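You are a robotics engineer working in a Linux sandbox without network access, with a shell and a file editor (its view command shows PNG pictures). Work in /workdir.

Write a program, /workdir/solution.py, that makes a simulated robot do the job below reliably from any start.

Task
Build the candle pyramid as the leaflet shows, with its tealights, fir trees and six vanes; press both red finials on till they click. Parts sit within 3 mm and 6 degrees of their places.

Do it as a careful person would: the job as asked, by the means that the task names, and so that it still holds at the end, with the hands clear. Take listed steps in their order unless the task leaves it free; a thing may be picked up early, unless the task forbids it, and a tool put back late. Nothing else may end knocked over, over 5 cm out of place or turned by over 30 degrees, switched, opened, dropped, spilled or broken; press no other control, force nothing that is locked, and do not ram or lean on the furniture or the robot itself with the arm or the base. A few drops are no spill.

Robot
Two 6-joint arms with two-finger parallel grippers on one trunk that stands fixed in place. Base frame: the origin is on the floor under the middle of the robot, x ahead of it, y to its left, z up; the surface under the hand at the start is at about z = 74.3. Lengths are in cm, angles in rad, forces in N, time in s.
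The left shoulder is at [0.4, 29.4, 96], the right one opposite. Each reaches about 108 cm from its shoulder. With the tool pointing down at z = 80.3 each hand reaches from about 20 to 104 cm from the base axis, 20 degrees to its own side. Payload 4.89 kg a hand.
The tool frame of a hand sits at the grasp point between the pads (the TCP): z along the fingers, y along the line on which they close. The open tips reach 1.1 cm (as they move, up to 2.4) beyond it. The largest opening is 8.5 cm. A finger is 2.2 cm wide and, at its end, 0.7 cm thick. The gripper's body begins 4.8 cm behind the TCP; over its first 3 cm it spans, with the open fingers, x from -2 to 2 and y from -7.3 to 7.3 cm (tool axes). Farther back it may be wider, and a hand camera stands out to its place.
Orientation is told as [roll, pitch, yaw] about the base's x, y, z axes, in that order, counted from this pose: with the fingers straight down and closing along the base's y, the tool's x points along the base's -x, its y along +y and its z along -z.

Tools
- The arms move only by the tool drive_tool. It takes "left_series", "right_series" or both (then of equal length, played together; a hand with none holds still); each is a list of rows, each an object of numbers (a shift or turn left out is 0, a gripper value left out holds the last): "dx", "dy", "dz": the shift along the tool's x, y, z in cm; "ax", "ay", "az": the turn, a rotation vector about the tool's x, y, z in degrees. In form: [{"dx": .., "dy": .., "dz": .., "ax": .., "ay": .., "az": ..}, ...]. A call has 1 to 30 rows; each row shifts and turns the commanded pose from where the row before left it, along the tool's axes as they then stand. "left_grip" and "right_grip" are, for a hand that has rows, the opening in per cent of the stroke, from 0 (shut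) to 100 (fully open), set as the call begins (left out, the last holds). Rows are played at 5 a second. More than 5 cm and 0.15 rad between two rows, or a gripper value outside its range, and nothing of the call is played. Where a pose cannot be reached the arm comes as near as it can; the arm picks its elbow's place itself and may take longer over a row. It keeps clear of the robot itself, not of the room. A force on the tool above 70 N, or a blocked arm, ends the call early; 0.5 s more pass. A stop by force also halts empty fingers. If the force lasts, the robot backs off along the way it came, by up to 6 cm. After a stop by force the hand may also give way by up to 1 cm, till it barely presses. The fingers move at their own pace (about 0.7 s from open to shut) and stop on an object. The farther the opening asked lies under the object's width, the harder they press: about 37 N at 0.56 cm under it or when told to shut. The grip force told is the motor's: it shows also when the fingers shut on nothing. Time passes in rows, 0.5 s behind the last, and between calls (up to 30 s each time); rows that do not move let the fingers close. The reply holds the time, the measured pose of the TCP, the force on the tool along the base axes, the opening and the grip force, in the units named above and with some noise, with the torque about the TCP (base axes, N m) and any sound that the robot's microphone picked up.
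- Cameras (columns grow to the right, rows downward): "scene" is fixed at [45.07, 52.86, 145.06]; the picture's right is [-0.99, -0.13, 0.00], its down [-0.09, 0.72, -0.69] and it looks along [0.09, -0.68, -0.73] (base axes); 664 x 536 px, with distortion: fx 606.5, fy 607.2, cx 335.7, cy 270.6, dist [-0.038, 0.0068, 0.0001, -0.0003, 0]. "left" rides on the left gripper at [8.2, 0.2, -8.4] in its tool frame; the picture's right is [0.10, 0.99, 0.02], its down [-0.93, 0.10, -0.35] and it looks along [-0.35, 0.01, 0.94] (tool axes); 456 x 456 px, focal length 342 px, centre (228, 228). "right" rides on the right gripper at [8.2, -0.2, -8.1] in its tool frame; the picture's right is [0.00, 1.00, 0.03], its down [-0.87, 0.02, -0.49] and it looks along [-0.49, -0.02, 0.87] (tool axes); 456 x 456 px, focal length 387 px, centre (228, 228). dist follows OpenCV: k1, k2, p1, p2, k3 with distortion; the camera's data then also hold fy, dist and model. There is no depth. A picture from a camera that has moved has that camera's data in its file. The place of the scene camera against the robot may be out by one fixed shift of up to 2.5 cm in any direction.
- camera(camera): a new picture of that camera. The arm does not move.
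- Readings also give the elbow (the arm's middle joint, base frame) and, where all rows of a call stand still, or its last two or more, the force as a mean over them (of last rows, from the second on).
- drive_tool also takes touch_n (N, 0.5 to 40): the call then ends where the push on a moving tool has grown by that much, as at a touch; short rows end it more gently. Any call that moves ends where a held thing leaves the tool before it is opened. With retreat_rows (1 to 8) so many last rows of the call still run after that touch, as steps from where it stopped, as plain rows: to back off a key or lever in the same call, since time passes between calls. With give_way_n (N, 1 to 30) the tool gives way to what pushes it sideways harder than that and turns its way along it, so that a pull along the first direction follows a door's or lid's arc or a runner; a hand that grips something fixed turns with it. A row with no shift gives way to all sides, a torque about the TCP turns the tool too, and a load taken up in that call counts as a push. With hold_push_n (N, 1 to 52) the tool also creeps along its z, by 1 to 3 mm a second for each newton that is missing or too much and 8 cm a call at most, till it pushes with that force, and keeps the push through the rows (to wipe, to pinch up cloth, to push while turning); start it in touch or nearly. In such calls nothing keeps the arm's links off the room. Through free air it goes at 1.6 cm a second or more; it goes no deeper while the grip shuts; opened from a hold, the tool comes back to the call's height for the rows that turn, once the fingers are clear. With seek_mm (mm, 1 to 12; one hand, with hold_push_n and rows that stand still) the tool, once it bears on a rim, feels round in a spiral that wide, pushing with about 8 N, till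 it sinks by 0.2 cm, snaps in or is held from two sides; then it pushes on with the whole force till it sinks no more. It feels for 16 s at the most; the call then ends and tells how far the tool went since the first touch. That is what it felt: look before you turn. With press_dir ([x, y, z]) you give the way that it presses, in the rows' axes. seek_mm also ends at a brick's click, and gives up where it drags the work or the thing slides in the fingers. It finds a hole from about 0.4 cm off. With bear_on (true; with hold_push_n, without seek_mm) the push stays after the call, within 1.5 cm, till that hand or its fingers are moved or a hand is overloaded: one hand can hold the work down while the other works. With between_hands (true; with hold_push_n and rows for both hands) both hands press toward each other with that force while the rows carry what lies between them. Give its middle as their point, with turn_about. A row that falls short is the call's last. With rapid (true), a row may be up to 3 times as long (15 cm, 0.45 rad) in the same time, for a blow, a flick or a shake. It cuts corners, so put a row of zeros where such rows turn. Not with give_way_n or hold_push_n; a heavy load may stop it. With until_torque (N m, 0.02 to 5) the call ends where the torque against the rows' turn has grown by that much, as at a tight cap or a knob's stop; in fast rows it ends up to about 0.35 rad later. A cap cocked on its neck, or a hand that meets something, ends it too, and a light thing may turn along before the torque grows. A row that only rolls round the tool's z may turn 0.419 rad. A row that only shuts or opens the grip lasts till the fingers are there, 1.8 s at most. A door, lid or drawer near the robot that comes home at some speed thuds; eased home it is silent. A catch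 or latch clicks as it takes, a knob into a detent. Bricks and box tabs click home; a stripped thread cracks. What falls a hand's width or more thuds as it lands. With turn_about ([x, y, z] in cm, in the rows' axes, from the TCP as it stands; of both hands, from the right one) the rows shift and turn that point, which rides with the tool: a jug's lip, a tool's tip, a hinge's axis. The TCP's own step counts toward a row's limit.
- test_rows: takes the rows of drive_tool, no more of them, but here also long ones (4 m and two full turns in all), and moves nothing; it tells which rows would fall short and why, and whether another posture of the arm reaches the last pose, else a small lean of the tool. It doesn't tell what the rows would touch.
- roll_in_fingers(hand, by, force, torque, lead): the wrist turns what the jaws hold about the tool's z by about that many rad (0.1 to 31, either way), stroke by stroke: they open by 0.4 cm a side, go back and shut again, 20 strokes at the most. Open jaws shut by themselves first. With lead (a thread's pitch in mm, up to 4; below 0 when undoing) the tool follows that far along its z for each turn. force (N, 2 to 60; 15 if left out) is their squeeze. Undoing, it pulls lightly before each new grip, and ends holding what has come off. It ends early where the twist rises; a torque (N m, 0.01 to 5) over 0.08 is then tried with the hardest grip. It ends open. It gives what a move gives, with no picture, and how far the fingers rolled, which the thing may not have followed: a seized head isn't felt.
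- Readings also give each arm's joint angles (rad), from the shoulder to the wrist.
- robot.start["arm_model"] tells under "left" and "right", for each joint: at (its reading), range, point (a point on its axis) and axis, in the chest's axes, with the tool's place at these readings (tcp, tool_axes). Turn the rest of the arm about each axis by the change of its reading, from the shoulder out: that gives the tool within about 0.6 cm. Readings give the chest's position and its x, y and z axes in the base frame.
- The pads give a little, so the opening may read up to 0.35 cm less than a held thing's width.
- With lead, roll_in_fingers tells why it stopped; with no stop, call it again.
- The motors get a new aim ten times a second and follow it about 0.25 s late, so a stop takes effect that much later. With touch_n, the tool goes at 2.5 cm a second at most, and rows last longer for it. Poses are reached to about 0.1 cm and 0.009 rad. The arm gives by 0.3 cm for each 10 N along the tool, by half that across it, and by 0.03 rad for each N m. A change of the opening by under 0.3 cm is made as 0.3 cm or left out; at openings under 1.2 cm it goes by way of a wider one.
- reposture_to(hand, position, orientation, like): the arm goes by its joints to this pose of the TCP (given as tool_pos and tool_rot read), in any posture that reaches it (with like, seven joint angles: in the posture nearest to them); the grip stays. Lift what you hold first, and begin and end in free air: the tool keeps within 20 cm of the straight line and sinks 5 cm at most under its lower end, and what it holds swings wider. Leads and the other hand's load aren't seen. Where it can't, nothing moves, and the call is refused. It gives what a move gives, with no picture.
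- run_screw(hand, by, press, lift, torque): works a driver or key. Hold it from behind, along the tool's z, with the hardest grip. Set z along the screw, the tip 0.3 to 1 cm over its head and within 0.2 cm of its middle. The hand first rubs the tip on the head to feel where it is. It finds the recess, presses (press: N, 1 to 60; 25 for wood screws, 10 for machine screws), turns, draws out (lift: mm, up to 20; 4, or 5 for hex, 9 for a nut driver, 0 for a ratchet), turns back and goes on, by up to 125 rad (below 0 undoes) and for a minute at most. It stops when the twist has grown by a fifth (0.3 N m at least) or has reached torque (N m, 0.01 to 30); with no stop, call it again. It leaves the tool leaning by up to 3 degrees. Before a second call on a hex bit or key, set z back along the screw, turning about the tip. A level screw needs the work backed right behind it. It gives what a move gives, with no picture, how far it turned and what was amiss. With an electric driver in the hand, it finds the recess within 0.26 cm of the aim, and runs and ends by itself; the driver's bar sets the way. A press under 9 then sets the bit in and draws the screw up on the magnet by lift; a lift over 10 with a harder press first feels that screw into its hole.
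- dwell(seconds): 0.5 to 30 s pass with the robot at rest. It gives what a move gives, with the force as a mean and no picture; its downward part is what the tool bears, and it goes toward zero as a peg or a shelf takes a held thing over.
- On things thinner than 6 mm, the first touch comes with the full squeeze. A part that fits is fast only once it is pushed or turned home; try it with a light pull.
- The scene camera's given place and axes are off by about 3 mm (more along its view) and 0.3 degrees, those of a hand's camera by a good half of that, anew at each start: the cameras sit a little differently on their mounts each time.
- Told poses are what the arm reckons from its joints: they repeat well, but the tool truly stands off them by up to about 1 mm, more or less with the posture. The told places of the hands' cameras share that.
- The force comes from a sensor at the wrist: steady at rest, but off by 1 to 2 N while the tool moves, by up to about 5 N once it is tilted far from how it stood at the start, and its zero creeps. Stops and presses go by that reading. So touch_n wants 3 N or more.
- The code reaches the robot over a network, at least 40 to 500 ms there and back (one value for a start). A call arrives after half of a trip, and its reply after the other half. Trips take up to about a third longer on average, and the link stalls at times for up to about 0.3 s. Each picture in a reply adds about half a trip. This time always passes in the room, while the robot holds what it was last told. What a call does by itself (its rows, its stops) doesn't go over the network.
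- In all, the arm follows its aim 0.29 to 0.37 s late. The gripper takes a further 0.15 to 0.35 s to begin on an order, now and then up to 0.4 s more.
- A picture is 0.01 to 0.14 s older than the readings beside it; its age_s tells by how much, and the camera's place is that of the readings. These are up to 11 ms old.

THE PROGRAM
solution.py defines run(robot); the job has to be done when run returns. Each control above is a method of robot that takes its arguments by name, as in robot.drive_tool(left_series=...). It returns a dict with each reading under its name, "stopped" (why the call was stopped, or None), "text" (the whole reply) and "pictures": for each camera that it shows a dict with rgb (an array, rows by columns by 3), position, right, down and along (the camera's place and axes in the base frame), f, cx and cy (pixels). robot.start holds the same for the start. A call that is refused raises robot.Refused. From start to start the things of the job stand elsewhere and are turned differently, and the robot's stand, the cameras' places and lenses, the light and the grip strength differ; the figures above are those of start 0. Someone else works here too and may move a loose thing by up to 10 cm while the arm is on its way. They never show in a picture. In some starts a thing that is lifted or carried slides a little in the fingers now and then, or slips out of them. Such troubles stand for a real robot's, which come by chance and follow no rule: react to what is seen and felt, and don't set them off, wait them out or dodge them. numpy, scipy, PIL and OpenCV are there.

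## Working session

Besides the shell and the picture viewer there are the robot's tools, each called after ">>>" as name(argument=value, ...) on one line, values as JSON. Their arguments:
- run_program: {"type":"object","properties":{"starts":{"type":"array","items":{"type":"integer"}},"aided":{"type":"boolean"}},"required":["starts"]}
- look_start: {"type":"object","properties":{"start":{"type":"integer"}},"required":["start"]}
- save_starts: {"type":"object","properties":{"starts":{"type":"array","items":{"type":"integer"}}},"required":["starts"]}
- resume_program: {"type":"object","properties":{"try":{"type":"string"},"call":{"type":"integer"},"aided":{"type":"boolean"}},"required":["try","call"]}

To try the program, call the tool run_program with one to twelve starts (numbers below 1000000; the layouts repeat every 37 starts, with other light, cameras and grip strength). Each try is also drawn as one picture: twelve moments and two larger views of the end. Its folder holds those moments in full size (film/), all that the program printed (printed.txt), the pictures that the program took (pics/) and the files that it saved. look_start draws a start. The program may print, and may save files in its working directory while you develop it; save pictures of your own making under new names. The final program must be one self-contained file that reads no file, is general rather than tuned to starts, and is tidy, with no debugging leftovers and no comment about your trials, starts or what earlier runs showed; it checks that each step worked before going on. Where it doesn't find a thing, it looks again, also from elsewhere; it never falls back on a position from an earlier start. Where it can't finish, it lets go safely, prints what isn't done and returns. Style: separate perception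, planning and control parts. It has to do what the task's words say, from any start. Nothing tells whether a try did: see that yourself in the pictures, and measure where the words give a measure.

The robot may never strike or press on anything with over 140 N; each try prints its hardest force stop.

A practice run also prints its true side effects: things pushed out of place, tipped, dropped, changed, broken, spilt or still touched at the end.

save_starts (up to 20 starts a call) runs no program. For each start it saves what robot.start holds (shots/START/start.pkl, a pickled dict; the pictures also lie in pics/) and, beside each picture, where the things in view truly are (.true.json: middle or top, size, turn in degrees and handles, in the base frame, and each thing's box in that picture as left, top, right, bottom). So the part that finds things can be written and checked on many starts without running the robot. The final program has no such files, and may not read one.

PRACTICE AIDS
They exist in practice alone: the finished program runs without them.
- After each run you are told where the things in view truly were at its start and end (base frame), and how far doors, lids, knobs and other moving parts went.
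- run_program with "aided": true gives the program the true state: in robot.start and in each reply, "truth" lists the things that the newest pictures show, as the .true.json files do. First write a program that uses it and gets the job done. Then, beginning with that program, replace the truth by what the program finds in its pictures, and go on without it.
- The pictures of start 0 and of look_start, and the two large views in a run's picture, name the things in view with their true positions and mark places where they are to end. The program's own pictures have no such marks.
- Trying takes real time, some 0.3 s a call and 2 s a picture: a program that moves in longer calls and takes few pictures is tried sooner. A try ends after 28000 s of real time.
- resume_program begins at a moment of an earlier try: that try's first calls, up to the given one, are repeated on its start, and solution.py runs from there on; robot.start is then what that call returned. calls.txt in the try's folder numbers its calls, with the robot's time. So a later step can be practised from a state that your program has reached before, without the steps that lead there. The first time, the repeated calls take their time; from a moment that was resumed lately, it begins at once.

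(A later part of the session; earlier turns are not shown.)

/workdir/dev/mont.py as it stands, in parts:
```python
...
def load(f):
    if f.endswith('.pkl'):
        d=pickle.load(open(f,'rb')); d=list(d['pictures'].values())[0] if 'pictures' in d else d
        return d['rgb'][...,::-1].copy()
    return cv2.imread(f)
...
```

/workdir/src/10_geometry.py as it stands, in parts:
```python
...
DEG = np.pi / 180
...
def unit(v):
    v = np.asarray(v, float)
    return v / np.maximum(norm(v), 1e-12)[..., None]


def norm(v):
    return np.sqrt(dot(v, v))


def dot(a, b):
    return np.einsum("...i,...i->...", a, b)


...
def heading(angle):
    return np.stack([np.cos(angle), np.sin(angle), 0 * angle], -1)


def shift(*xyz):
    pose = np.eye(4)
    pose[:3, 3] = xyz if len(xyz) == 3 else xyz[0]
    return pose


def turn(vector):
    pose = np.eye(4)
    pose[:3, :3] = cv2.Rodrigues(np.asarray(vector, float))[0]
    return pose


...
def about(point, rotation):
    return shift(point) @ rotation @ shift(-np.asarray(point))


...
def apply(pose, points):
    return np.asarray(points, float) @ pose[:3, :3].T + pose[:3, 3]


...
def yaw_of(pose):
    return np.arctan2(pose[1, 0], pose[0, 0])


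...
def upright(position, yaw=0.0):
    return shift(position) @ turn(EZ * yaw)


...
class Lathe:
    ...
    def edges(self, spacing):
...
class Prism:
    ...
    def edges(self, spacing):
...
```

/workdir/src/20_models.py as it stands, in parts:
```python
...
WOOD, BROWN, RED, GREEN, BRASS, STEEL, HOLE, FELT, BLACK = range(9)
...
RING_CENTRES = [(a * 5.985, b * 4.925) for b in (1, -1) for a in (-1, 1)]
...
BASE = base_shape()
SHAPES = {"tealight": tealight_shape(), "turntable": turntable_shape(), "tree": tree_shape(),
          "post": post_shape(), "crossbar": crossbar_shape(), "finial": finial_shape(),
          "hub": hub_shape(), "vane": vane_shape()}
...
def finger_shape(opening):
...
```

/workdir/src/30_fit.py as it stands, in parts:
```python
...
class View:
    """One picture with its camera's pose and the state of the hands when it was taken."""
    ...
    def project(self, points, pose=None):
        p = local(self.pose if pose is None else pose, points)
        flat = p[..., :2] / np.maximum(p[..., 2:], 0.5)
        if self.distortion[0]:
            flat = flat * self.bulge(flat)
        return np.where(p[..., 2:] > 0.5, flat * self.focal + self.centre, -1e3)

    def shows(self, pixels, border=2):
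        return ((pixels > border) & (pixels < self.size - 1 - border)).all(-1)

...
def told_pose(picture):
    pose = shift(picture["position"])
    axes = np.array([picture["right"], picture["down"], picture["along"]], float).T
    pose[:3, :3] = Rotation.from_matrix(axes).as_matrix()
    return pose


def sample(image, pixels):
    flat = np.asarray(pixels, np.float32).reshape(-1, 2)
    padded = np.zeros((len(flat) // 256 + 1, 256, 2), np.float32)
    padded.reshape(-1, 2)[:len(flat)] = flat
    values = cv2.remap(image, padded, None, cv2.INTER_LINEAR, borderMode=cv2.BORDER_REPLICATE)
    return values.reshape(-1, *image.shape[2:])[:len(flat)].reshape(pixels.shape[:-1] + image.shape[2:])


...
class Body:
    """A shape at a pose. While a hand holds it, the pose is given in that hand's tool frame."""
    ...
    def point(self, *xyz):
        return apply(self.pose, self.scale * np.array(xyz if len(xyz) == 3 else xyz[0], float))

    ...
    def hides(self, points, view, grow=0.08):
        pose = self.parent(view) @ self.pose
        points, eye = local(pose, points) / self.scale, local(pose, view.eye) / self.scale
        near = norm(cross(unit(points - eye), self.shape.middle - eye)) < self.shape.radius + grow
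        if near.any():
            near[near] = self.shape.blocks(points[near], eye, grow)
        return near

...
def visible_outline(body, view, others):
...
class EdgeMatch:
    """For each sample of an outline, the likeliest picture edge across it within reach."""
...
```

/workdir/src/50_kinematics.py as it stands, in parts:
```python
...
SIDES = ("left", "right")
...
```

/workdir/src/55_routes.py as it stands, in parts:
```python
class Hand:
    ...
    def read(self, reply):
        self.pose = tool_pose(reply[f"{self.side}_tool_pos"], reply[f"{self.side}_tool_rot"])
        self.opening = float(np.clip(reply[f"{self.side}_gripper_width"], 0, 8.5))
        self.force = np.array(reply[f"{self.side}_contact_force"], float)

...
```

>>> run_program(starts=[1,2,3,4,5,8,12,14,25,30])

```text
start 1: the program ran to its end; ended at 65 s after 32 calls; force stops 0; side effects: none; picture: runs/008_start1/film.png
truly, at the start (base frame, cm): red tealight middle [53.6, 3.9, 75.2], turned 7.0 degrees; red tealight middle [56.4, 0.0, 75.2], turned 98.0 degrees; red tealight middle [54.0, -6.0, 75.2], turned -88.0 degrees; red tealight middle [52.9, -15.8, 75.2], turned 50.0 degrees; turntable with spindle middle [72.5, 14.9, 84.3], turned -93.0 degrees; green fir tree middle [60.5, 10.3, 77.4], turned -165.0 degrees; green fir tree middle [51.9, 9.1, 77.4], turned 48.0 degrees; green fir tree middle [62.4, 33.6, 77.4], turned -126.0 degrees; turned post middle [72.9, 23.3, 82.1], turned -93.0 degrees; turned post middle [73.2, 29.0, 82.1], turned -93.0 degrees; brown crossbar middle [47.6, -5.0, 75.7], turned 92.0 degrees; slotted vane hub middle [69.5, -31.2, 76.3], turned 114.0 degrees; wooden vane middle [43.5, -21.8, 75.0], turned 97.0 degrees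; wooden vane middle [46.6, -34.5, 75.4], turned 11.0 degrees; wooden vane middle [56.2, -24.6, 75.7], turned -158.0 degrees; wooden vane middle [44.4, -47.6, 74.8], turned -155.0 degrees
truly, at the end (base frame, cm): red tealight middle [53.6, 3.9, 75.2], turned 7.0 degrees; red tealight middle [56.4, 0.0, 75.2], turned 98.0 degrees; red tealight middle [54.0, -6.0, 75.2], turned -88.0 degrees; red tealight middle [52.9, -15.8, 75.2], turned 50.0 degrees; turntable with spindle middle [72.5, 14.9, 84.3], turned -93.0 degrees; green fir tree middle [60.5, 10.3, 77.4], turned -165.0 degrees; green fir tree middle [51.9, 9.1, 77.4], turned 48.0 degrees; green fir tree middle [62.4, 33.6, 77.4], turned -126.0 degrees; turned post middle [72.9, 23.3, 82.1], turned -93.0 degrees; turned post middle [73.2, 29.0, 82.1], turned -93.0 degrees; brown crossbar middle [47.6, -5.0, 75.7], turned 92.0 degrees; slotted vane hub middle [69.5, -31.2, 76.3], turned 114.0 degrees; wooden vane middle [43.5, -21.8, 75.0], turned 97.0 degrees; wooden vane middle [46.6, -34.5, 75.4], turned 11.0 degrees; wooden vane middle [56.2, -24.6, 75.7], turned -158.0 degrees; wooden vane middle [44.4, -47.6, 74.8], turned -155.0 degrees

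start 2: the program ran to its end; ended at 49 s after 32 calls; force stops 0; side effects: none; picture: runs/008_start2/film.png
truly, at the start (base frame, cm): red tealight middle [47.9, 14.7, 75.4], turned -58.0 degrees; red tealight middle [45.4, -6.0, 75.4], turned 154.0 degrees; red tealight middle [43.8, -12.7, 75.4], turned 23.0 degrees; red tealight middle [33.9, -5.1, 75.0], turned 2.0 degrees; turntable with spindle middle [64.3, 8.8, 84.8], turned -93.0 degrees; green fir tree middle [44.1, 0.8, 77.7], turned 68.0 degrees; green fir tree middle [57.5, 11.6, 77.7], turned -108.0 degrees; green fir tree middle [66.7, 30.4, 76.8], turned -116.0 degrees; turned post middle [64.8, 17.5, 82.4], turned -52.0 degrees; turned post middle [65.0, 23.2, 82.4], turned -93.0 degrees; brown crossbar middle [38.1, -12.0, 75.9], turned 77.0 degrees; slotted vane hub middle [63.2, -31.7, 76.6], turned -93.0 degrees; wooden vane middle [39.8, -31.6, 75.6], turned -151.0 degrees; wooden vane middle [34.3, -39.2, 75.0], turned -45.0 degrees; wooden vane middle [47.1, -31.3, 76.3], turned -93.0 degrees; wooden vane middle [46.2, -43.6, 75.6], turned 13.0 degrees
truly, at the end (base frame, cm): red tealight middle [47.9, 14.7, 75.4], turned -58.0 degrees; red tealight middle [43.8, -12.7, 75.4], turned 23.0 degrees; turntable with spindle middle [64.3, 8.8, 84.8], turned -93.0 degrees; green fir tree middle [57.5, 11.6, 77.7], turned -108.0 degrees; green fir tree middle [66.7, 30.4, 76.8], turned -116.0 degrees; turned post middle [64.8, 17.5, 82.4], turned -52.0 degrees; turned post middle [65.0, 23.2, 82.4], turned -93.0 degrees; brown crossbar middle [38.1, -12.0, 75.9], turned 77.0 degrees; slotted vane hub middle [63.2, -31.7, 76.6], turned -93.0 degrees; wooden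 vane middle [39.8, -31.6, 75.6], turned -151.0 degrees; wooden vane middle [34.3, -39.2, 75.0], turned -45.0 degrees; wooden vane middle [47.1, -31.3, 76.3], turned -93.0 degrees; wooden vane middle [46.2, -43.6, 75.6], turned 13.0 degrees; wooden vane middle [54.6, -31.7, 76.3], turned -93.0 degrees; wooden vane middle [60.7, -42.2, 75.9], turned -8.0 degrees; red finial middle [43.6, 22.5, 75.5], turned -165.0 degrees

start 3: the program ran to its end; ended at 54 s after 32 calls; force stops 0; side effects: none; picture: runs/008_start3/film.png
truly, at the start (base frame, cm): red tealight middle [56.9, 4.7, 76.5], turned 9.0 degrees; red tealight middle [59.6, -4.7, 76.5], turned 16.0 degrees; red tealight middle [48.9, -15.0, 76.1], turned 87.0 degrees; red tealight middle [61.3, -14.3, 76.5], turned 42.0 degrees; turntable with spindle middle [71.6, 17.7, 85.6], turned -78.0 degrees; green fir tree middle [57.1, 14.4, 78.7], turned -64.0 degrees; green fir tree middle [60.4, 18.2, 78.8], turned -78.0 degrees; green fir tree middle [72.3, 35.0, 78.7], turned 18.0 degrees; turned post middle [69.9, 25.9, 83.3], turned -78.0 degrees; turned post middle [68.8, 31.5, 83.3], turned -78.0 degrees; brown crossbar middle [53.3, -6.2, 77.0], turned 109.0 degrees; slotted vane hub middle [86.4, -31.0, 77.6], turned -140.0 degrees; wooden vane middle [57.3, -26.1, 76.7], turned -27.0 degrees; wooden vane middle [73.5, -46.2, 75.9], turned -39.0 degrees; wooden vane middle [65.2, -24.4, 77.3], turned -78.0 degrees; wooden vane middle [67.5, -35.9, 77.3], turned -78.0 degrees
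truly, at the end (base frame, cm): red tealight middle [56.9, 4.7, 76.5], turned 9.0 degrees; red tealight middle [59.6, -4.7, 76.5], turned 16.0 degrees; red tealight middle [48.9, -15.0, 76.1], turned 87.0 degrees; red tealight middle [61.3, -14.3, 76.5], turned 42.0 degrees; turntable with spindle middle [71.6, 17.7, 85.6], turned -78.0 degrees; green fir tree middle [57.1, 14.4, 78.7], turned -64.0 degrees; green fir tree middle [60.4, 18.2, 78.8], turned -78.0 degrees; green fir tree middle [72.3, 35.0, 78.7], turned 18.0 degrees; turned post middle [69.9, 25.9, 83.3], turned -78.0 degrees; turned post middle [68.8, 31.5, 83.3], turned -78.0 degrees; brown crossbar middle [53.3, -6.2, 77.0], turned 109.0 degrees; slotted vane hub middle [86.4, -31.0, 77.6], turned -140.0 degrees; wooden vane middle [57.3, -26.1, 76.7], turned -27.0 degrees; wooden vane middle [73.5, -46.2, 75.9], turned -39.0 degrees; wooden vane middle [65.2, -24.4, 77.3], turned -78.0 degrees; wooden vane middle [67.5, -35.9, 77.3], turned -78.0 degrees

start 4: the program ran to its end; ended at 53 s after 32 calls; force stops 0; side effects: none; picture: runs/008_start4/film.png
truly, at the start (base frame, cm): red tealight middle [55.5, 15.4, 76.2], turned 157.0 degrees; red tealight middle [58.0, 0.6, 76.2], turned 108.0 degrees; red tealight middle [48.9, 12.2, 76.2], turned 14.0 degrees; red tealight middle [60.6, -15.1, 76.2], turned 55.0 degrees; turntable with spindle middle [72.3, 20.8, 85.4], turned -79.0 degrees; green fir tree middle [65.4, 16.7, 78.5], turned 178.0 degrees; green fir tree middle [55.3, 21.6, 78.5], turned 167.0 degrees; green fir tree middle [52.4, 35.1, 78.5], turned 19.0 degrees; turned post middle [69.6, 26.5, 83.0], turned -39.0 degrees; turned post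 middle [68.5, 36.9, 83.0], turned -24.0 degrees; brown crossbar middle [54.1, -1.8, 76.8], turned 97.0 degrees; slotted vane hub middle [82.8, -24.4, 77.4], turned -121.0 degrees; wooden vane middle [55.1, -25.9, 75.7], turned -167.0 degrees; wooden vane middle [60.4, -34.2, 77.1], turned -79.0 degrees; wooden vane middle [65.4, -21.3, 77.1], turned -79.0 degrees; wooden vane middle [66.8, -32.8, 76.1], turned -59.0 degrees
truly, at the end (base frame, cm): red tealight middle [55.5, 15.4, 76.2], turned 157.0 degrees; red tealight middle [58.0, 0.6, 76.2], turned 108.0 degrees; red tealight middle [48.9, 12.2, 76.2], turned 14.0 degrees; red tealight middle [60.6, -15.1, 76.2], turned 55.0 degrees; turntable with spindle middle [72.3, 20.8, 85.4], turned -79.0 degrees; green fir tree middle [65.4, 16.7, 78.5], turned 178.0 degrees; green fir tree middle [55.3, 21.6, 78.5], turned 167.0 degrees; green fir tree middle [52.4, 35.1, 78.5], turned 19.0 degrees; turned post middle [69.6, 26.5, 83.0], turned -39.0 degrees; turned post middle [68.5, 36.9, 83.0], turned -24.0 degrees; brown crossbar middle [54.1, -1.8, 76.8], turned 97.0 degrees; slotted vane hub middle [82.8, -24.4, 77.4], turned -121.0 degrees; wooden vane middle [55.1, -25.9, 75.7], turned -167.0 degrees; wooden vane middle [60.4, -34.2, 77.1], turned -79.0 degrees; wooden vane middle [65.4, -21.3, 77.1], turned -79.0 degrees; wooden vane middle [66.8, -32.8, 76.1], turned -59.0 degrees

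start 5: the program ran to its end; ended at 56 s after 32 calls; force stops 0; side effects: none; picture: runs/008_start5/film.png
truly, at the start (base frame, cm): red tealight middle [37.9, 8.9, 76.0], turned -50.0 degrees; red tealight middle [38.7, -0.2, 76.0], turned 138.0 degrees; red tealight middle [24.9, 9.5, 75.6], turned -116.0 degrees; red tealight middle [37.5, -13.4, 76.0], turned 18.0 degrees; turntable with spindle middle [53.7, 21.3, 85.5], turned -85.0 degrees; green fir tree middle [37.4, 15.6, 78.3], turned -24.0 degrees; green fir tree middle [44.9, 22.6, 78.3], turned -17.0 degrees; green fir tree middle [52.0, 43.8, 77.4], turned -68.0 degrees; turned post middle [52.9, 30.0, 83.2], turned -85.0 degrees; turned post middle [52.4, 35.9, 83.2], turned 65.0 degrees; brown crossbar middle [31.4, -0.9, 76.6], turned 96.0 degrees; slotted vane hub middle [61.7, -28.8, 77.2], turned 62.0 degrees; wooden vane middle [50.4, -28.0, 76.2], turned 176.0 degrees; wooden vane middle [36.6, -36.2, 76.1], turned -64.0 degrees; wooden vane middle [37.2, -21.0, 76.3], turned 79.0 degrees; wooden vane middle [29.6, -22.2, 75.8], turned 110.0 degrees
truly, at the end (base frame, cm): red tealight middle [37.9, 8.9, 76.0], turned -50.0 degrees; red tealight middle [38.7, -0.2, 76.0], turned 138.0 degrees; red tealight middle [24.9, 9.5, 75.6], turned -116.0 degrees; red tealight middle [37.5, -13.4, 76.0], turned 18.0 degrees; turntable with spindle middle [53.7, 21.3, 85.5], turned -85.0 degrees; green fir tree middle [37.4, 15.6, 78.3], turned -24.0 degrees; green fir tree middle [44.9, 22.6, 78.3], turned -17.0 degrees; green fir tree middle [52.0, 43.8, 77.4], turned -68.0 degrees; turned post middle [52.9, 30.0, 83.2], turned -85.0 degrees; turned post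 middle [52.4, 35.9, 83.2], turned 65.0 degrees; brown crossbar middle [31.4, -0.9, 76.6], turned 96.0 degrees; slotted vane hub middle [61.7, -28.8, 77.2], turned 62.0 degrees; wooden vane middle [50.4, -28.0, 76.2], turned 176.0 degrees; wooden vane middle [36.6, -36.2, 76.1], turned -64.0 degrees; wooden vane middle [37.2, -21.0, 76.3], turned 79.0 degrees; wooden vane middle [29.6, -22.2, 75.8], turned 110.0 degrees

start 8: the program ran to its end; ended at 53 s after 32 calls; force stops 0; side effects: none; picture: runs/008_start8/film.png
truly, at the start (base frame, cm): red tealight middle [42.2, 9.9, 75.2], turned 93.0 degrees; red tealight middle [43.1, -0.1, 75.2], turned -145.0 degrees; red tealight middle [33.8, -4.0, 75.0], turned -165.0 degrees; red tealight middle [34.8, -10.2, 75.0], turned -154.0 degrees; turntable with spindle middle [57.8, 21.9, 84.7], turned -78.0 degrees; green fir tree middle [45.9, 18.6, 77.5], turned 179.0 degrees; green fir tree middle [49.9, 21.7, 77.5], turned 45.0 degrees; green fir tree middle [50.3, 33.5, 77.5], turned -135.0 degrees; turned post middle [56.0, 30.5, 82.4], turned -78.0 degrees; turned post middle [56.0, 34.0, 82.3], turned -154.0 degrees; brown crossbar middle [39.6, -3.5, 75.8], turned 117.0 degrees; slotted vane hub middle [69.5, -23.3, 76.4], turned -151.0 degrees; wooden vane middle [44.0, -23.4, 76.1], turned -78.0 degrees; wooden vane middle [39.4, -32.4, 74.6], turned 73.0 degrees; wooden vane middle [51.4, -21.9, 76.1], turned -78.0 degrees; wooden vane middle [54.5, -35.5, 75.5], turned -32.0 degrees
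truly, at the end (base frame, cm): red tealight middle [42.2, 9.9, 75.2], turned 93.0 degrees; red tealight middle [43.1, -0.1, 75.2], turned -145.0 degrees; red tealight middle [33.8, -4.0, 75.0], turned -165.0 degrees; red tealight middle [34.8, -10.2, 75.0], turned -154.0 degrees; turntable with spindle middle [57.8, 21.9, 84.7], turned -78.0 degrees; green fir tree middle [45.9, 18.6, 77.5], turned 179.0 degrees; green fir tree middle [49.9, 21.7, 77.5], turned 45.0 degrees; green fir tree middle [50.3, 33.5, 77.5], turned -135.0 degrees; turned post middle [56.0, 30.5, 82.4], turned -78.0 degrees; turned post middle [56.0, 34.0, 82.3], turned -154.0 degrees; brown crossbar middle [39.6, -3.5, 75.8], turned 117.0 degrees; slotted vane hub middle [69.5, -23.3, 76.4], turned -151.0 degrees; wooden vane middle [44.0, -23.4, 76.1], turned -78.0 degrees; wooden vane middle [39.4, -32.4, 74.6], turned 73.0 degrees; wooden vane middle [51.4, -21.9, 76.1], turned -78.0 degrees; wooden vane middle [54.5, -35.5, 75.5], turned -32.0 degrees

start 12: the program ran to its end; ended at 58 s after 32 calls; force stops 0; side effects: none; picture: runs/008_start12/film.png
truly, at the start (base frame, cm): red tealight middle [37.0, 11.5, 75.4], turned 134.0 degrees; red tealight middle [37.1, 4.8, 75.4], turned 7.0 degrees; red tealight middle [35.1, -5.7, 75.4], turned 87.0 degrees; red tealight middle [38.7, -11.7, 75.4], turned -147.0 degrees; turntable with spindle middle [35.1, 31.2, 84.6], turned 52.0 degrees; green fir tree middle [41.9, 14.2, 77.7], turned -74.0 degrees; green fir tree middle [45.9, 22.8, 77.7], turned 50.0 degrees; green fir tree middle [46.4, 35.7, 77.7], turned -51.0 degrees; turned post middle [54.0, 27.7, 82.4], turned -90.0 degrees; turned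 post middle [54.0, 33.4, 82.4], turned -90.0 degrees; brown crossbar middle [30.7, -1.5, 75.9], turned 90.0 degrees; slotted vane hub middle [60.5, -28.9, 76.6], turned 81.0 degrees; wooden vane middle [31.6, -22.6, 75.7], turned 92.0 degrees; wooden vane middle [25.7, -37.6, 74.6], turned -92.0 degrees; wooden vane middle [39.5, -21.4, 76.3], turned -90.0 degrees; wooden vane middle [37.4, -33.6, 75.7], turned 157.0 degrees
truly, at the end (base frame, cm): red tealight middle [37.0, 11.5, 75.4], turned 134.0 degrees; red tealight middle [37.1, 4.8, 75.4], turned 7.0 degrees; red tealight middle [35.1, -5.7, 75.4], turned 87.0 degrees; red tealight middle [38.7, -11.7, 75.4], turned -147.0 degrees; turntable with spindle middle [35.1, 31.2, 84.6], turned 52.0 degrees; green fir tree middle [41.9, 14.2, 77.7], turned -74.0 degrees; green fir tree middle [45.9, 22.8, 77.7], turned 50.0 degrees; green fir tree middle [46.4, 35.7, 77.7], turned -51.0 degrees; turned post middle [54.0, 27.7, 82.4], turned -90.0 degrees; turned post middle [54.0, 33.4, 82.4], turned -90.0 degrees; brown crossbar middle [30.7, -1.5, 75.9], turned 90.0 degrees; slotted vane hub middle [60.5, -28.9, 76.6], turned 81.0 degrees; wooden vane middle [31.6, -22.6, 75.7], turned 92.0 degrees; wooden vane middle [25.7, -37.6, 74.6], turned -92.0 degrees; wooden vane middle [39.5, -21.4, 76.3], turned -90.0 degrees; wooden vane middle [37.4, -33.6, 75.7], turned 157.0 degrees

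start 14: the program ran to its end; ended at 52 s after 32 calls; force stops 0; side effects: none; picture: runs/008_start14/film.png
truly, at the start (base frame, cm): red tealight middle [38.4, -2.8, 75.7], turned -72.0 degrees; red tealight middle [37.0, -8.9, 75.7], turned 66.0 degrees; red tealight middle [25.9, -9.2, 75.3], turned -35.0 degrees; turntable with spindle middle [31.8, 13.6, 85.0], turned 70.0 degrees; green fir tree middle [41.5, 5.2, 77.9], turned 77.0 degrees; green fir tree middle [50.1, 3.8, 77.9], turned -29.0 degrees; green fir tree middle [42.9, 17.1, 77.9], turned -123.0 degrees; turned post middle [58.5, 15.6, 82.8], turned -96.0 degrees; turned post middle [59.1, 21.4, 82.8], turned -112.0 degrees; brown crossbar middle [30.8, -11.9, 76.2], turned 88.0 degrees; slotted vane hub middle [54.0, -33.8, 76.8], turned -96.0 degrees; wooden vane middle [29.1, -30.3, 75.6], turned -59.0 degrees; wooden vane middle [22.6, -50.4, 74.7], turned -92.0 degrees; wooden vane middle [37.8, -32.5, 76.6], turned -96.0 degrees; wooden vane middle [32.9, -51.4, 75.5], turned 141.0 degrees; wooden vane middle [45.4, -33.3, 76.6], turned -96.0 degrees
truly, at the end (base frame, cm): red tealight middle [38.4, -2.8, 75.7], turned -72.0 degrees; red tealight middle [37.0, -8.9, 75.7], turned 66.0 degrees; red tealight middle [26.7, -1.2, 75.2], turned -27.0 degrees; red tealight middle [25.9, -9.2, 75.3], turned -35.0 degrees; turntable with spindle middle [31.8, 13.6, 85.0], turned 70.0 degrees; green fir tree middle [41.5, 5.2, 77.9], turned 77.0 degrees; green fir tree middle [50.1, 3.8, 77.9], turned -29.0 degrees; green fir tree middle [42.9, 17.1, 77.9], turned -123.0 degrees; turned post middle [58.5, 15.6, 82.8], turned -96.0 degrees; turned post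 middle [59.1, 21.4, 82.8], turned -112.0 degrees; brown crossbar middle [30.8, -11.9, 76.2], turned 88.0 degrees; slotted vane hub middle [54.0, -33.8, 76.8], turned -96.0 degrees; wooden vane middle [29.1, -30.3, 75.6], turned -59.0 degrees; wooden vane middle [22.6, -50.4, 74.7], turned -92.0 degrees; wooden vane middle [37.8, -32.5, 76.6], turned -96.0 degrees; wooden vane middle [32.9, -51.4, 75.5], turned 141.0 degrees

start 25: the program ran to its end; ended at 47 s after 32 calls; force stops 0; side effects: none; picture: runs/008_start25/film.png
truly, at the start (base frame, cm): red tealight middle [44.5, 12.8, 75.8], turned -56.0 degrees; red tealight middle [43.0, 21.4, 75.8], turned 107.0 degrees; red tealight middle [35.3, 13.8, 75.8], turned 8.0 degrees; red tealight middle [50.4, -8.9, 75.8], turned 68.0 degrees; turntable with spindle middle [50.5, 24.3, 85.4], turned 102.0 degrees; green fir tree middle [53.6, 18.3, 78.2], turned -174.0 degrees; green fir tree middle [44.3, 6.6, 78.2], turned -123.0 degrees; green fir tree middle [52.8, 34.6, 78.2], turned 90.0 degrees; turned post middle [59.1, 31.9, 83.1], turned -79.0 degrees; turned post middle [58.0, 37.8, 83.1], turned -79.0 degrees; brown crossbar middle [39.4, -2.2, 76.4], turned 109.0 degrees; slotted vane hub middle [72.7, -24.4, 77.0], turned 176.0 degrees; wooden vane middle [45.8, -23.0, 76.8], turned -79.0 degrees; wooden vane middle [48.1, -35.3, 76.8], turned -79.0 degrees; wooden vane middle [42.2, -39.6, 75.2], turned -79.0 degrees; wooden vane middle [54.0, -32.1, 76.1], turned 96.0 degrees
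truly, at the end (base frame, cm): red tealight middle [44.5, 12.8, 75.8], turned -56.0 degrees; red tealight middle [43.0, 21.4, 75.8], turned 107.0 degrees; red tealight middle [35.3, 13.8, 75.8], turned 8.0 degrees; red tealight middle [50.4, -8.9, 75.8], turned 68.0 degrees; turntable with spindle middle [50.5, 24.3, 85.4], turned 102.0 degrees; green fir tree middle [53.6, 18.3, 78.2], turned -174.0 degrees; green fir tree middle [44.3, 6.6, 78.2], turned -123.0 degrees; green fir tree middle [52.8, 34.6, 78.2], turned 90.0 degrees; turned post middle [59.1, 31.9, 83.1], turned -79.0 degrees; turned post middle [58.0, 37.8, 83.1], turned -79.0 degrees; brown crossbar middle [39.4, -2.2, 76.4], turned 109.0 degrees; slotted vane hub middle [72.7, -24.4, 77.0], turned 176.0 degrees; wooden vane middle [45.8, -23.0, 76.8], turned -79.0 degrees; wooden vane middle [48.1, -35.3, 76.8], turned -79.0 degrees; wooden vane middle [42.2, -39.6, 75.2], turned -79.0 degrees; wooden vane middle [54.0, -32.1, 76.1], turned 96.0 degrees

start 30: the program ran to its end; ended at 59 s after 32 calls; force stops 0; side effects: none; picture: runs/008_start30/film.png
truly, at the start (base frame, cm): red tealight middle [58.7, 3.0, 76.6], turned -91.0 degrees; red tealight middle [45.7, -15.9, 76.6], turned -97.0 degrees; red tealight middle [32.1, -20.0, 76.4], turned 148.0 degrees; red tealight middle [37.2, -0.5, 76.6], turned -160.0 degrees; turntable with spindle middle [41.2, 11.2, 86.0], turned -150.0 degrees; green fir tree middle [51.4, 6.0, 78.9], turned 66.0 degrees; green fir tree middle [46.4, -5.5, 78.9], turned 166.0 degrees; green fir tree middle [56.9, 13.0, 78.9], turned -102.0 degrees; turned post middle [63.8, 8.2, 83.7], turned -152.0 degrees; turned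 post middle [67.6, 13.3, 83.8], turned -100.0 degrees; brown crossbar middle [36.9, -16.6, 77.1], turned -86.0 degrees; slotted vane hub middle [58.8, -42.1, 77.8], turned -100.0 degrees; wooden vane middle [35.4, -41.1, 76.8], turned -121.0 degrees; wooden vane middle [29.4, -54.5, 76.0], turned 75.0 degrees; wooden vane middle [42.5, -39.7, 77.5], turned -100.0 degrees; wooden vane middle [39.1, -59.9, 76.4], turned -161.0 degrees
truly, at the end (base frame, cm): red tealight middle [58.7, 3.0, 76.6], turned -91.0 degrees; red tealight middle [45.7, -15.9, 76.6], turned -97.0 degrees; red tealight middle [32.1, -20.0, 76.4], turned 148.0 degrees; red tealight middle [37.2, -0.5, 76.6], turned -160.0 degrees; turntable with spindle middle [41.2, 11.2, 86.0], turned -150.0 degrees; green fir tree middle [51.4, 6.0, 78.9], turned 66.0 degrees; green fir tree middle [46.4, -5.5, 78.9], turned 166.0 degrees; green fir tree middle [56.9, 13.0, 78.9], turned -102.0 degrees; turned post middle [63.8, 8.2, 83.7], turned -152.0 degrees; turned post middle [67.6, 13.3, 83.8], turned -100.0 degrees; brown crossbar middle [36.9, -16.6, 77.1], turned -86.0 degrees; slotted vane hub middle [58.8, -42.1, 77.8], turned -100.0 degrees; wooden vane middle [35.4, -41.1, 76.8], turned -121.0 degrees; wooden vane middle [29.4, -54.5, 76.0], turned 75.0 degrees; wooden vane middle [42.5, -39.7, 77.5], turned -100.0 degrees; wooden vane middle [39.1, -59.9, 76.4], turned -161.0 degrees
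```

```bash
cd /workdir && mkdir -p data/sv && for d in runs/006_* runs/008_*; do cp $d/survey.pkl data/sv/${d##*start}.pkl; done; ls data/sv; python - <<'E'
import pickle,cv2,numpy as np
ims=[]
for n in (1,2,3,4,5,8,12,14,17,24,25,30):
    d=pickle.load(open(f'data/sv/{n}.pkl','rb'))
    for s,tag,pic,tools,op in d['log']:
        if (s,tag)==('right','end0'):
            im=pic['rgb'][:370,30:426,::-1].copy(); cv2.putText(im,str(n),(3,14),0,.5,(0,255,255),1); ims.append(im)
cv2.imwrite('v/a.png',np.vstack([np.hstack(ims[k:k+4]) for k in range(0,len(ims),4)]))
E
```

```text
0.pkl
1.pkl
12.pkl
14.pkl
17.pkl
2.pkl
24.pkl
25.pkl
3.pkl
30.pkl
4.pkl
5.pkl
8.pkl
```

View /workdir/v/a.png

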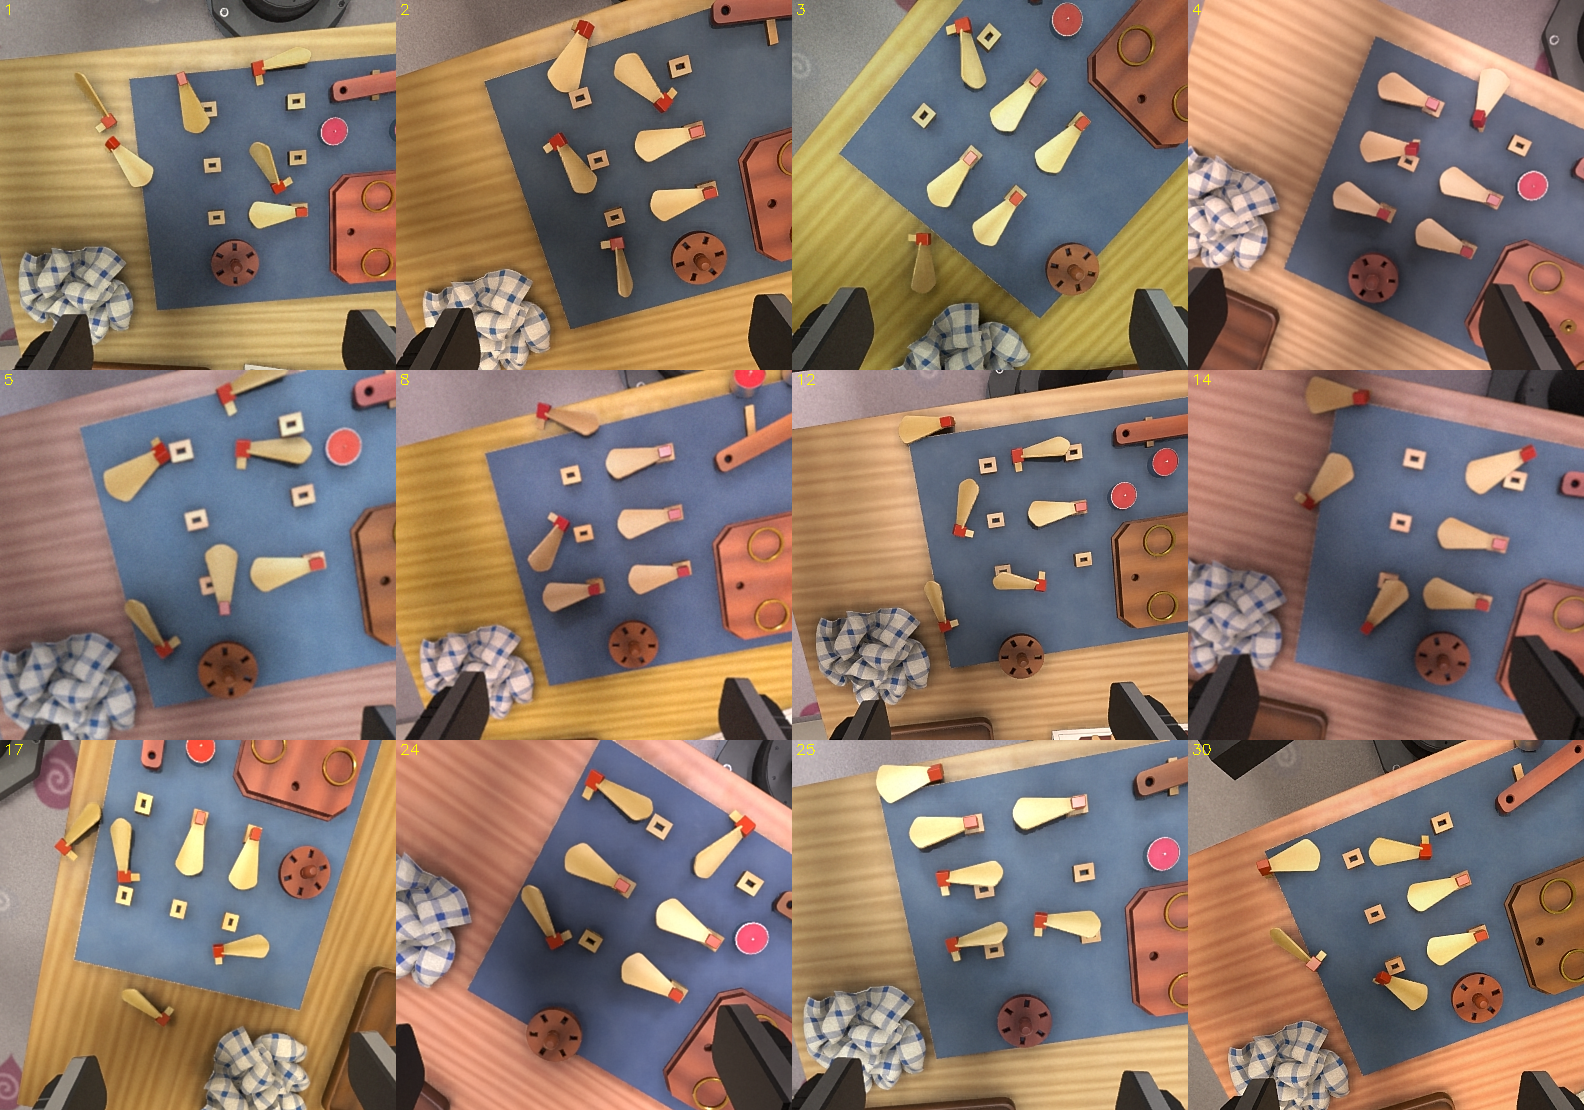

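```bash
cd /workdir && cat >> src/30_fit.py <<'E'


def spread(shifts, degrees, scale=1e-6):
    """How far a pose is likely to be out: along three axes, about them, and in scale."""
    return np.r_[np.broadcast_to(shifts, 3), np.broadcast_to(degrees, 3) * DEG, scale]


FIXED = spread(1e-4, 1e-3)


class Fit:
    """Moves bodies, and the cameras within their play, until outlines and picture edges agree.

    unknown pairs each body with its spread. A camera's play has a part that all of its views
    share (mounts) and a part of each view's own (jitter).
    """

    def __init__(self, unknown, views, others=(), mounts=None, jitter=FIXED):
        self.starts, self.views, self.others = [body for body, _ in unknown], views, list(others)
        self.names = sorted({view.camera for view in views})
        self.spreads = np.array([s for _, s in unknown] + [(mounts or {}).get(n, FIXED) for n in self.names]
                                + [jitter] * len(views))
        self.values = np.zeros_like(self.spreads)
        self.covariance = np.diag(self.spreads.ravel() ** 2)

    @property
    def bodies(self):
        return [Body(b.shape, shift(v[:3]) @ about(b.middle, turn(v[3:6])) @ b.pose, b.scale * (1 + v[6]), b.holder)
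                for b, v in zip(self.starts, self.values)]

    def rows_of(self, k):
        return [len(self.starts) + self.names.index(self.views[k].camera), len(self.starts) + len(self.names) + k]

    def camera(self, k):
        value = self.values[self.rows_of(k)].sum(0)
        return self.views[k].pose @ shift(value[:3]) @ turn(value[3:6])

    def mount(self, name):
        value = self.values[len(self.starts) + self.names.index(name)]
        return shift(value[:3]) @ turn(value[3:6])

    def outlines(self):
        bodies = self.bodies
        pairs = itertools.product(enumerate(bodies), enumerate(self.views))
        seen = {(i, k): visible_outline(body, view, self.others + bodies) for (i, body), (k, view) in pairs}
        return {key: outline for key, outline in seen.items() if len(outline.points) > 3}

    def run(self, *stages):
        """Each stage lists the reaches, in pixels, of steps that share one set of outlines."""
        for reaches in stages:
            outlines = self.outlines()
            for reach in reaches:
                self.step(outlines, reach)
        return self

    def step(self, outlines, reach):
        information = np.diag(self.spreads.ravel() ** -2)
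        pull = -information @ self.values.ravel()
        bodies = self.bodies
        self.seen, self.matched = np.zeros((2, len(bodies), len(self.views)))
        for (i, k), outline in outlines.items():
            body, view, camera = bodies[i], self.views[k], self.camera(k)
            match, parent = EdgeMatch(body, outline, view, camera, reach), body.parent(view)
            growth = dot(match.points - apply(parent, body.pose[:3, 3]), match.gradient)
            sway = np.c_[-match.jacobian(camera[:3, 3], camera[:3, :3]), 0 * growth]
            jacobian = np.c_[match.jacobian(apply(parent, body.middle), parent[:3, :3]), growth, sway, sway]
            columns = (7 * np.array([i, *self.rows_of(k)])[:, None] + np.arange(7)).ravel()
            weights = match.weights(reach)
            weighted = jacobian.T * weights / (0.25 + 0.25 * reach) ** 2
            information[np.ix_(columns, columns)] += weighted @ jacobian
            pull[columns] += weighted @ match.offset
            self.seen[i, k], self.matched[i, k] = match.share.sum(), weights.sum()
        self.covariance = np.linalg.inv(information)
        self.values += (self.covariance @ pull).reshape(-1, 7)

    def support(self, i=0):
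        """The share of a body's visible outline that lies on picture edges."""
        return self.matched[i].sum() / (self.seen[i].sum() + 3)
E
cat > dev/D.py <<'E'
"""dev helpers: loads all src files into one namespace"""
import glob,pickle,json,time,sys,os
_src=''.join(open(f).read() for f in sorted(glob.glob('/workdir/src/*.py')))
open(f'/workdir/tmp/all.py','w').write(_src)
exec(compile(_src,'/workdir/tmp/all.py','exec'))
np.set_printoptions(suppress=True,precision=3,linewidth=170)
SV=sorted(int(os.path.basename(f)[:-4]) for f in glob.glob('/workdir/data/sv/*.pkl'))
def load_views(n):
    d=pickle.load(open(f'/workdir/data/sv/{n}.pkl','rb')); out=[]
    for s,tag,pic,tools,op in d['log']:
        v=View(pic,told_pose(pic),s,tools,[Body(finger_shape(round(op[k],1)),tools[k]) for k in tools]); v.tag=tag; v.op=op; out.append(v)
    return out
def truth(n):
    T={}
    for f in glob.glob(f'/workdir/shots/{n%37}/pics/*.true.json'):
        j=json.load(open(f))
        for t in (j if isinstance(j,list) else j['things']): T[(t['name'],tuple(t['centre']))]=t
    return list(T.values())
def overlay(v,bodies,others=(),centre=None,half=None,size=456,pose=None,text=None,cols=((0,255,0),(0,255,255),(255,0,255))):
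    if centre is None: c=v.size/2-.5; h=v.size.max()/2
    else: c=v.project(np.asarray(centre,float)); h=half*v.focal[0]/norm(centre-v.eye)
    k=size/2/h; M=np.array([[k,0,size/2-k*c[0]],[0,k,size/2-k*c[1]]])
    im=cv2.warpAffine(v.rgb[...,::-1],M,(size,size),flags=cv2.INTER_CUBIC)
    for i,b in enumerate(bodies):
        o=visible_outline(b,v,list(others)+list(bodies)); px=v.project(apply(b.parent(v)@b.pose,b.scale*o.points),pose)
        for p in (px*k+M[:,2]).round().astype(int):
            if 0<=p[0]<size and 0<=p[1]<size: im[p[1],p[0]]=cols[i%len(cols)]
    if text: cv2.putText(im,text,(3,12),0,.42,(255,255,255),1)
    return im
def mont(ims,cols,out='/workdir/v/a.png'):
    ims=list(ims)
    while len(ims)%cols: ims.append(ims[0]*0)
    cv2.imwrite(out,np.vstack([np.hstack(ims[k:k+cols]) for k in range(0,len(ims),cols)]))
E
cat > src/35_calibrate.py <<'E'


def rough_base(views, heights=(76.6,)):
    """The pose of the base plate within about a centimetre: a brown octagon on the blue board."""
    best, offsets = (-np.inf,), np.stack(np.mgrid[-32:33, -32:33], -1) * 0.5
    for height in heights:
        grid = np.stack(np.meshgrid(np.arange(20, 115, 0.5), np.arange(-60, 60, 0.5), height, indexing="ij"), -1)
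        total, count = 0, 0
        for view in views:
            red, blue = np.moveaxis(view.rgb[..., ::2].astype(np.float32) + 30, -1, 0)
            pixels = view.project(grid[:, :, 0])
            count = count + view.shows(pixels)
            total = total + view.shows(pixels) * sample(np.tanh(6 * np.log(red / blue)), pixels)
        warmth = (total / (count + 0.2)).astype(np.float32)
        for yaw in np.arange(-130, -49, 2) * DEG:
            x, y = abs(offsets @ heading(yaw)[:2]), offsets @ heading(yaw + np.pi / 2)[:2]
            inside = (x < 11.8) & (abs(y) < 7.9) & (x + abs(y) < 17.8)
            around = (x < 14.5) & (y < 8.5) & (y > -11) & ~inside
            match = cv2.filter2D(warmth, -1, (inside / inside.sum() - around / around.sum()).astype(np.float32))
            if match.max() > best[0]:
                best = match.max(), grid.reshape(-1, 3)[match.argmax()], yaw
    return upright(*best[1:])


def calibrate(views):
    """Fits the base plate's pose and scale together with the errors of the cameras' mounts."""
    mounts = {side: spread(0.2, 0.25) for side in SIDES}
    rough = rough_base(views, np.arange(73.5, 79, 1.0))
    fits = [Fit([(Body(BASE, shift(0, 0, lift) @ rough, scale), spread(1.5, (0.05, 0.05, 4), 0.05))],
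                views, (), mounts, spread(0.03, 0.04)).run((7, 5, 4), (3, 2, 1.5))
            for lift, scale in ((0.5, 0.96), (0.5, 1.02), (1.3, 0.99))]
    return max(fits, key=Fit.support).run((1.5, 1, 1), (0.8, 0.8))
E
cat > dev/t_cal.py <<'E'
from D import *
for n in SV:
    V=[v for v in load_views(n) if v.tag!='rest']; t=time.time()
    f=calibrate(V); b=f.bodies[0]
    print(n,b.pose[:3,3],round(yaw_of(b.pose)/DEG,2),round(b.scale,4),'sup %.2f'%f.support(),'jit',f.values[3:,:3].std().round(3),'moved',f.values[0,:3].round(1),'%.1fs'%(time.time()-t),(f.matched/(f.seen+3))[0].round(1))
    if n==0: print(np.sqrt(np.diag(f.covariance))[:21].reshape(3,7))
    print('    ',f.values[1,:3],f.values[1,3:6]/DEG,f.values[2,:3],f.values[2,3:6]/DEG)
    pickle.dump((b.pose,b.scale,[f.camera(k) for k in range(len(V))],{s:f.mount(s) for s in SIDES}),open(f'/workdir/tmp/cal{n}.pkl','wb'))
E
cd dev; OMP_NUM_THREADS=1 python t_cal.py
```

```text
0 [ 58.047 -17.541  77.187] -99.36 1.016 sup 0.52 jit 0.016 moved [ 0.5 -0.  -0.8] 1.4s [0.5 0.5 0.5 0.5 0.4 0.6 0.6 0.6 0.6 0.6 0.5 0.5]
[[0.015 0.015 0.047 0.    0.001 0.001 0.001]
 [0.03  0.036 0.038 0.001 0.001 0.001 0.   ]
 [0.029 0.034 0.037 0.001 0.001 0.001 0.   ]]
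     [-0.3    0.028  0.432] [-0.032 -0.027  0.154] [-0.087  0.116  0.303] [ 0.044 -0.039  0.067]
1 [67.591 -5.102 76.307] -93.19 0.9739 sup 0.62 jit 0.014 moved [ 0.1 -0.1 -0.5] 1.4s [0.7 0.6 0.7 0.6 0.5 0.6 0.6 0.6 0.6 0.7 0.6 0.6]
     [0.046 0.009 0.01 ] [-0.038  0.13  -0.071] [-0.028  0.029  0.085] [ 0.146 -0.166 -0.03 ]
2 [ 59.395 -11.77   76.555] -93.01 0.9986 sup 0.59 jit 0.018 moved [ 0.9 -0.3 -1.2] 1.3s [0.5 0.5 0.6 0.6 0.5 0.6 0.7 0.6 0.6 0.6 0.5 0.6]
     [-0.113  0.087  0.016] [-0.113  0.175  0.046] [-0.036  0.295  0.145] [ 0.015 -0.174  0.008]
3 [71.933 -2.843 77.568] -78.5 0.9749 sup 0.58 jit 0.02 moved [-0.1  0.2 -0.4] 1.3s [0.5 0.6 0.6 0.5 0.5 0.6 0.6 0.7 0.6 0.6 0.5 0.6]
     [-0.137  0.002  0.102] [ 0.013  0.19  -0.038] [ 0.101 -0.051  0.006] [-0.166 -0.124  0.15 ]
4 [72.483  0.202 77.318] -78.95 0.9752 sup 0.62 jit 0.018 moved [ 0.5  0.2 -0.5] 1.3s [0.7 0.7 0.7 0.6 0.6 0.7 0.5 0.6 0.6 0.6 0.4 0.7]
     [-0.076  0.208 -0.22 ] [ 0.056 -0.03  -0.016] [-0.119  0.142  0.043] [0.058 0.023 0.029]
5 [51.744  0.008 77.08 ] -84.69 1.0155 sup 0.53 jit 0.018 moved [ 0.2  0.  -0.9] 1.3s [0.5 0.5 0.6 0.5 0.4 0.6 0.5 0.5 0.5 0.7 0.4 0.6]
     [-0.016  0.037 -0.047] [-0.157 -0.015 -0.062] [ 0.003 -0.122 -0.092] [ 0.036  0.089 -0.041]
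8 [58.389  0.542 76.339] -78.06 1.0124 sup 0.57 jit 0.014 moved [ 0.4  0.  -0.7] 1.4s [0.7 0.7 0.7 0.6 0.5 0.7 0.5 0.5 0.5 0.6 0.5 0.6]
     [-0.208 -0.04  -0.192] [ 0.271 -0.092 -0.016] [-0.025  0.075 -0.016] [-0.08   0.184  0.117]
12 [50.468 -1.362 76.519] -89.57 0.9855 sup 0.62 jit 0.01 moved [ 0.5  0.1 -0.5] 1.4s [0.6 0.7 0.7 0.6 0.5 0.7 0.6 0.5 0.7 0.7 0.5 0.6]
     [ 0.036  0.159 -0.126] [ 0.002 -0.204 -0.032] [-0.003  0.284 -0.178] [0.019 0.078 0.051]
14 [ 51.252 -13.489  76.794] -96.48 1.0094 sup 0.51 jit 0.036 moved [ 0.8  0.  -1. ] 1.4s [0.6 0.7 0.7 0.6 0.5 0.6 0.3 0.5 0.5 0.5 0.4 0.2]
     [ 0.086 -0.096  0.14 ] [ 0.047 -0.029  0.254] [ 0.027  0.101 -0.068] [ 0.089 -0.02   0.279]
17 [84.319 -2.558 76.83 ] -84.08 0.9639 sup 0.58 jit 0.017 moved [ 0.3 -0.1 -1. ] 1.4s [0.6 0.7 0.6 0.6 0.5 0.7 0.6 0.6 0.6 0.7 0.5 0.6]
     [-0.108 -0.313 -0.344] [0.054 0.078 0.005] [0.007 0.088 0.011] [-0.055  0.004  0.088]
24 [56.516 15.46  75.931] -75.96 0.9848 sup 0.60 jit 0.018 moved [ 0.  -0.  -0.1] 1.4s [0.6 0.7 0.7 0.6 0.5 0.7 0.6 0.6 0.6 0.6 0.5 0.6]
     [ 0.072  0.035 -0.233] [-0.017 -0.04  -0.219] [0.039 0.226 0.219] [0.116 0.021 0.038]
25 [60.86   1.297 76.904] -79.13 1.0359 sup 0.60 jit 0.014 moved [ 0.9  0.3 -1.1] 1.4s [0.6 0.6 0.7 0.6 0.5 0.7 0.6 0.5 0.6 0.7 0.5 0.6]
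     [-0.    -0.031  0.017] [0.01  0.029 0.05 ] [-0.06   0.113 -0.161] [-0.052 -0.128  0.072]
30 [ 57.443 -21.399  77.738] -100.03 1.0204 sup 0.60 jit 0.023 moved [ 0.9 -0.4 -1.1] 1.4s [0.7 0.7 0.7 0.6 0.5 0.6 0.4 0.6 0.7 0.6 0.5 0.7]
     [-0.113 -0.194 -0.008] [-0.104 -0.111  0.09 ] [ 0.038 -0.046 -0.002] [ 0.242  0.012 -0.06 ]
```

```bash
cd /workdir/dev && cat >> D.py <<'E'
def cal_views(n):
    V=[v for v in load_views(n) if v.tag!='rest']; P,s,C,M=pickle.load(open(f'/workdir/tmp/cal{n}.pkl','rb'))
    for v,c in zip(V,C): v.pose=c
    return V,Body(BASE,P,s)
def true_bodies(n,s):
    out=[]
    for t in truth(n):
        kind=next(k for k,w in (('tealight','tealight'),('turntable','turntable'),('tree','tree'),('post','post'),('crossbar','crossbar'),('hub','hub'),('finial','finial'),('vane','wooden vane'),(None,'')) if w in t['name'])
        if kind and t.get('tilt',0)<5:
            sh=SHAPES[kind]; out.append((kind,Body(sh,upright(t['centre'],t['yaw']*DEG)@shift(-s*sh.middle),s)))
    return out
E
cat > t_col.py <<'E'
from D import *
ims=[]
cols={'wood':(120,220,255),'hub':(0,90,160),'bar':(255,0,255),'base':(160,0,160),'red':(0,0,255),'green':(0,200,0),'felt':(255,120,0),'table':(255,255,255),'brass':(0,255,255),'steel':(128,128,128)}
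for n in (0,1,3,4,5,14,24,30):
    V,b=cal_views(n); B=true_bodies(n,b.scale); allb=[x for _,x in B]+[b]
    for cam in SIDES:
        im=np.zeros((330,390,3),np.uint8); cv2.putText(im,f'{n} {cam}',(3,12),0,.4,(255,255,255)); cv2.line(im,(130,0),(130,400),(60,60,60)); cv2.line(im,(0,110),(400,110),(60,60,60))
        pts=[]
        for v in V:
            if v.camera!=cam: continue
            def add(name,P,N=None,own=None):
                k=v.shows(v.project(P))
                if N is not None: k&=dot(unit(v.eye-P),N)>.6
                for o in allb+list(v.fingers): k[k]=~o.hides(P[k],v,-.02 if o is own else .4)
                c=np.log(sample(v.rgb.astype(np.float32),v.project(P[k]))+12)
                pts.extend((name,x) for x in c[np.random.permutation(len(c))[:60]])
            for kind,x in B+[('base',b)]:
                sk=x.shape.skin
                for p,name in ((WOOD,'wood'),(BROWN,{'hub':'hub','crossbar':'bar','base':'base'}.get(kind)),(RED,'red'),(GREEN,'green'),(STEEL,'steel')):
                    q=sk[sk[:,6]==p]
                    if name and len(q): add(name,x.point(q[:,:3]),q[:,3:6]@x.pose[:3,:3].T,x)
            add('brass',b.point(np.vstack([[*c,.51]+2.11*heading(np.arange(12)*.52) for c in RING_CENTRES])),None,b)
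            x=np.linspace(-38,38,60); add('felt',apply(b.pose,np.c_[x,0*x+9.8,0*x-1.9])); add('felt',apply(b.pose,np.c_[x/3,0*x-9.2,0*x-1.9]));add('table',apply(b.pose,np.c_[x*.8,0*x+14,0*x-2.8]))
        for i in np.random.permutation(len(pts)):
            name,c=pts[i]; cv2.circle(im,(int(130+130*(c[0]-c[1])),int(110-130*(c[2]-c[1]))),0,cols[name],-1)
        ims.append(im)
mont(ims,4)
E
OMP_NUM_THREADS=1 python t_col.py
```

```text
(no output)
```

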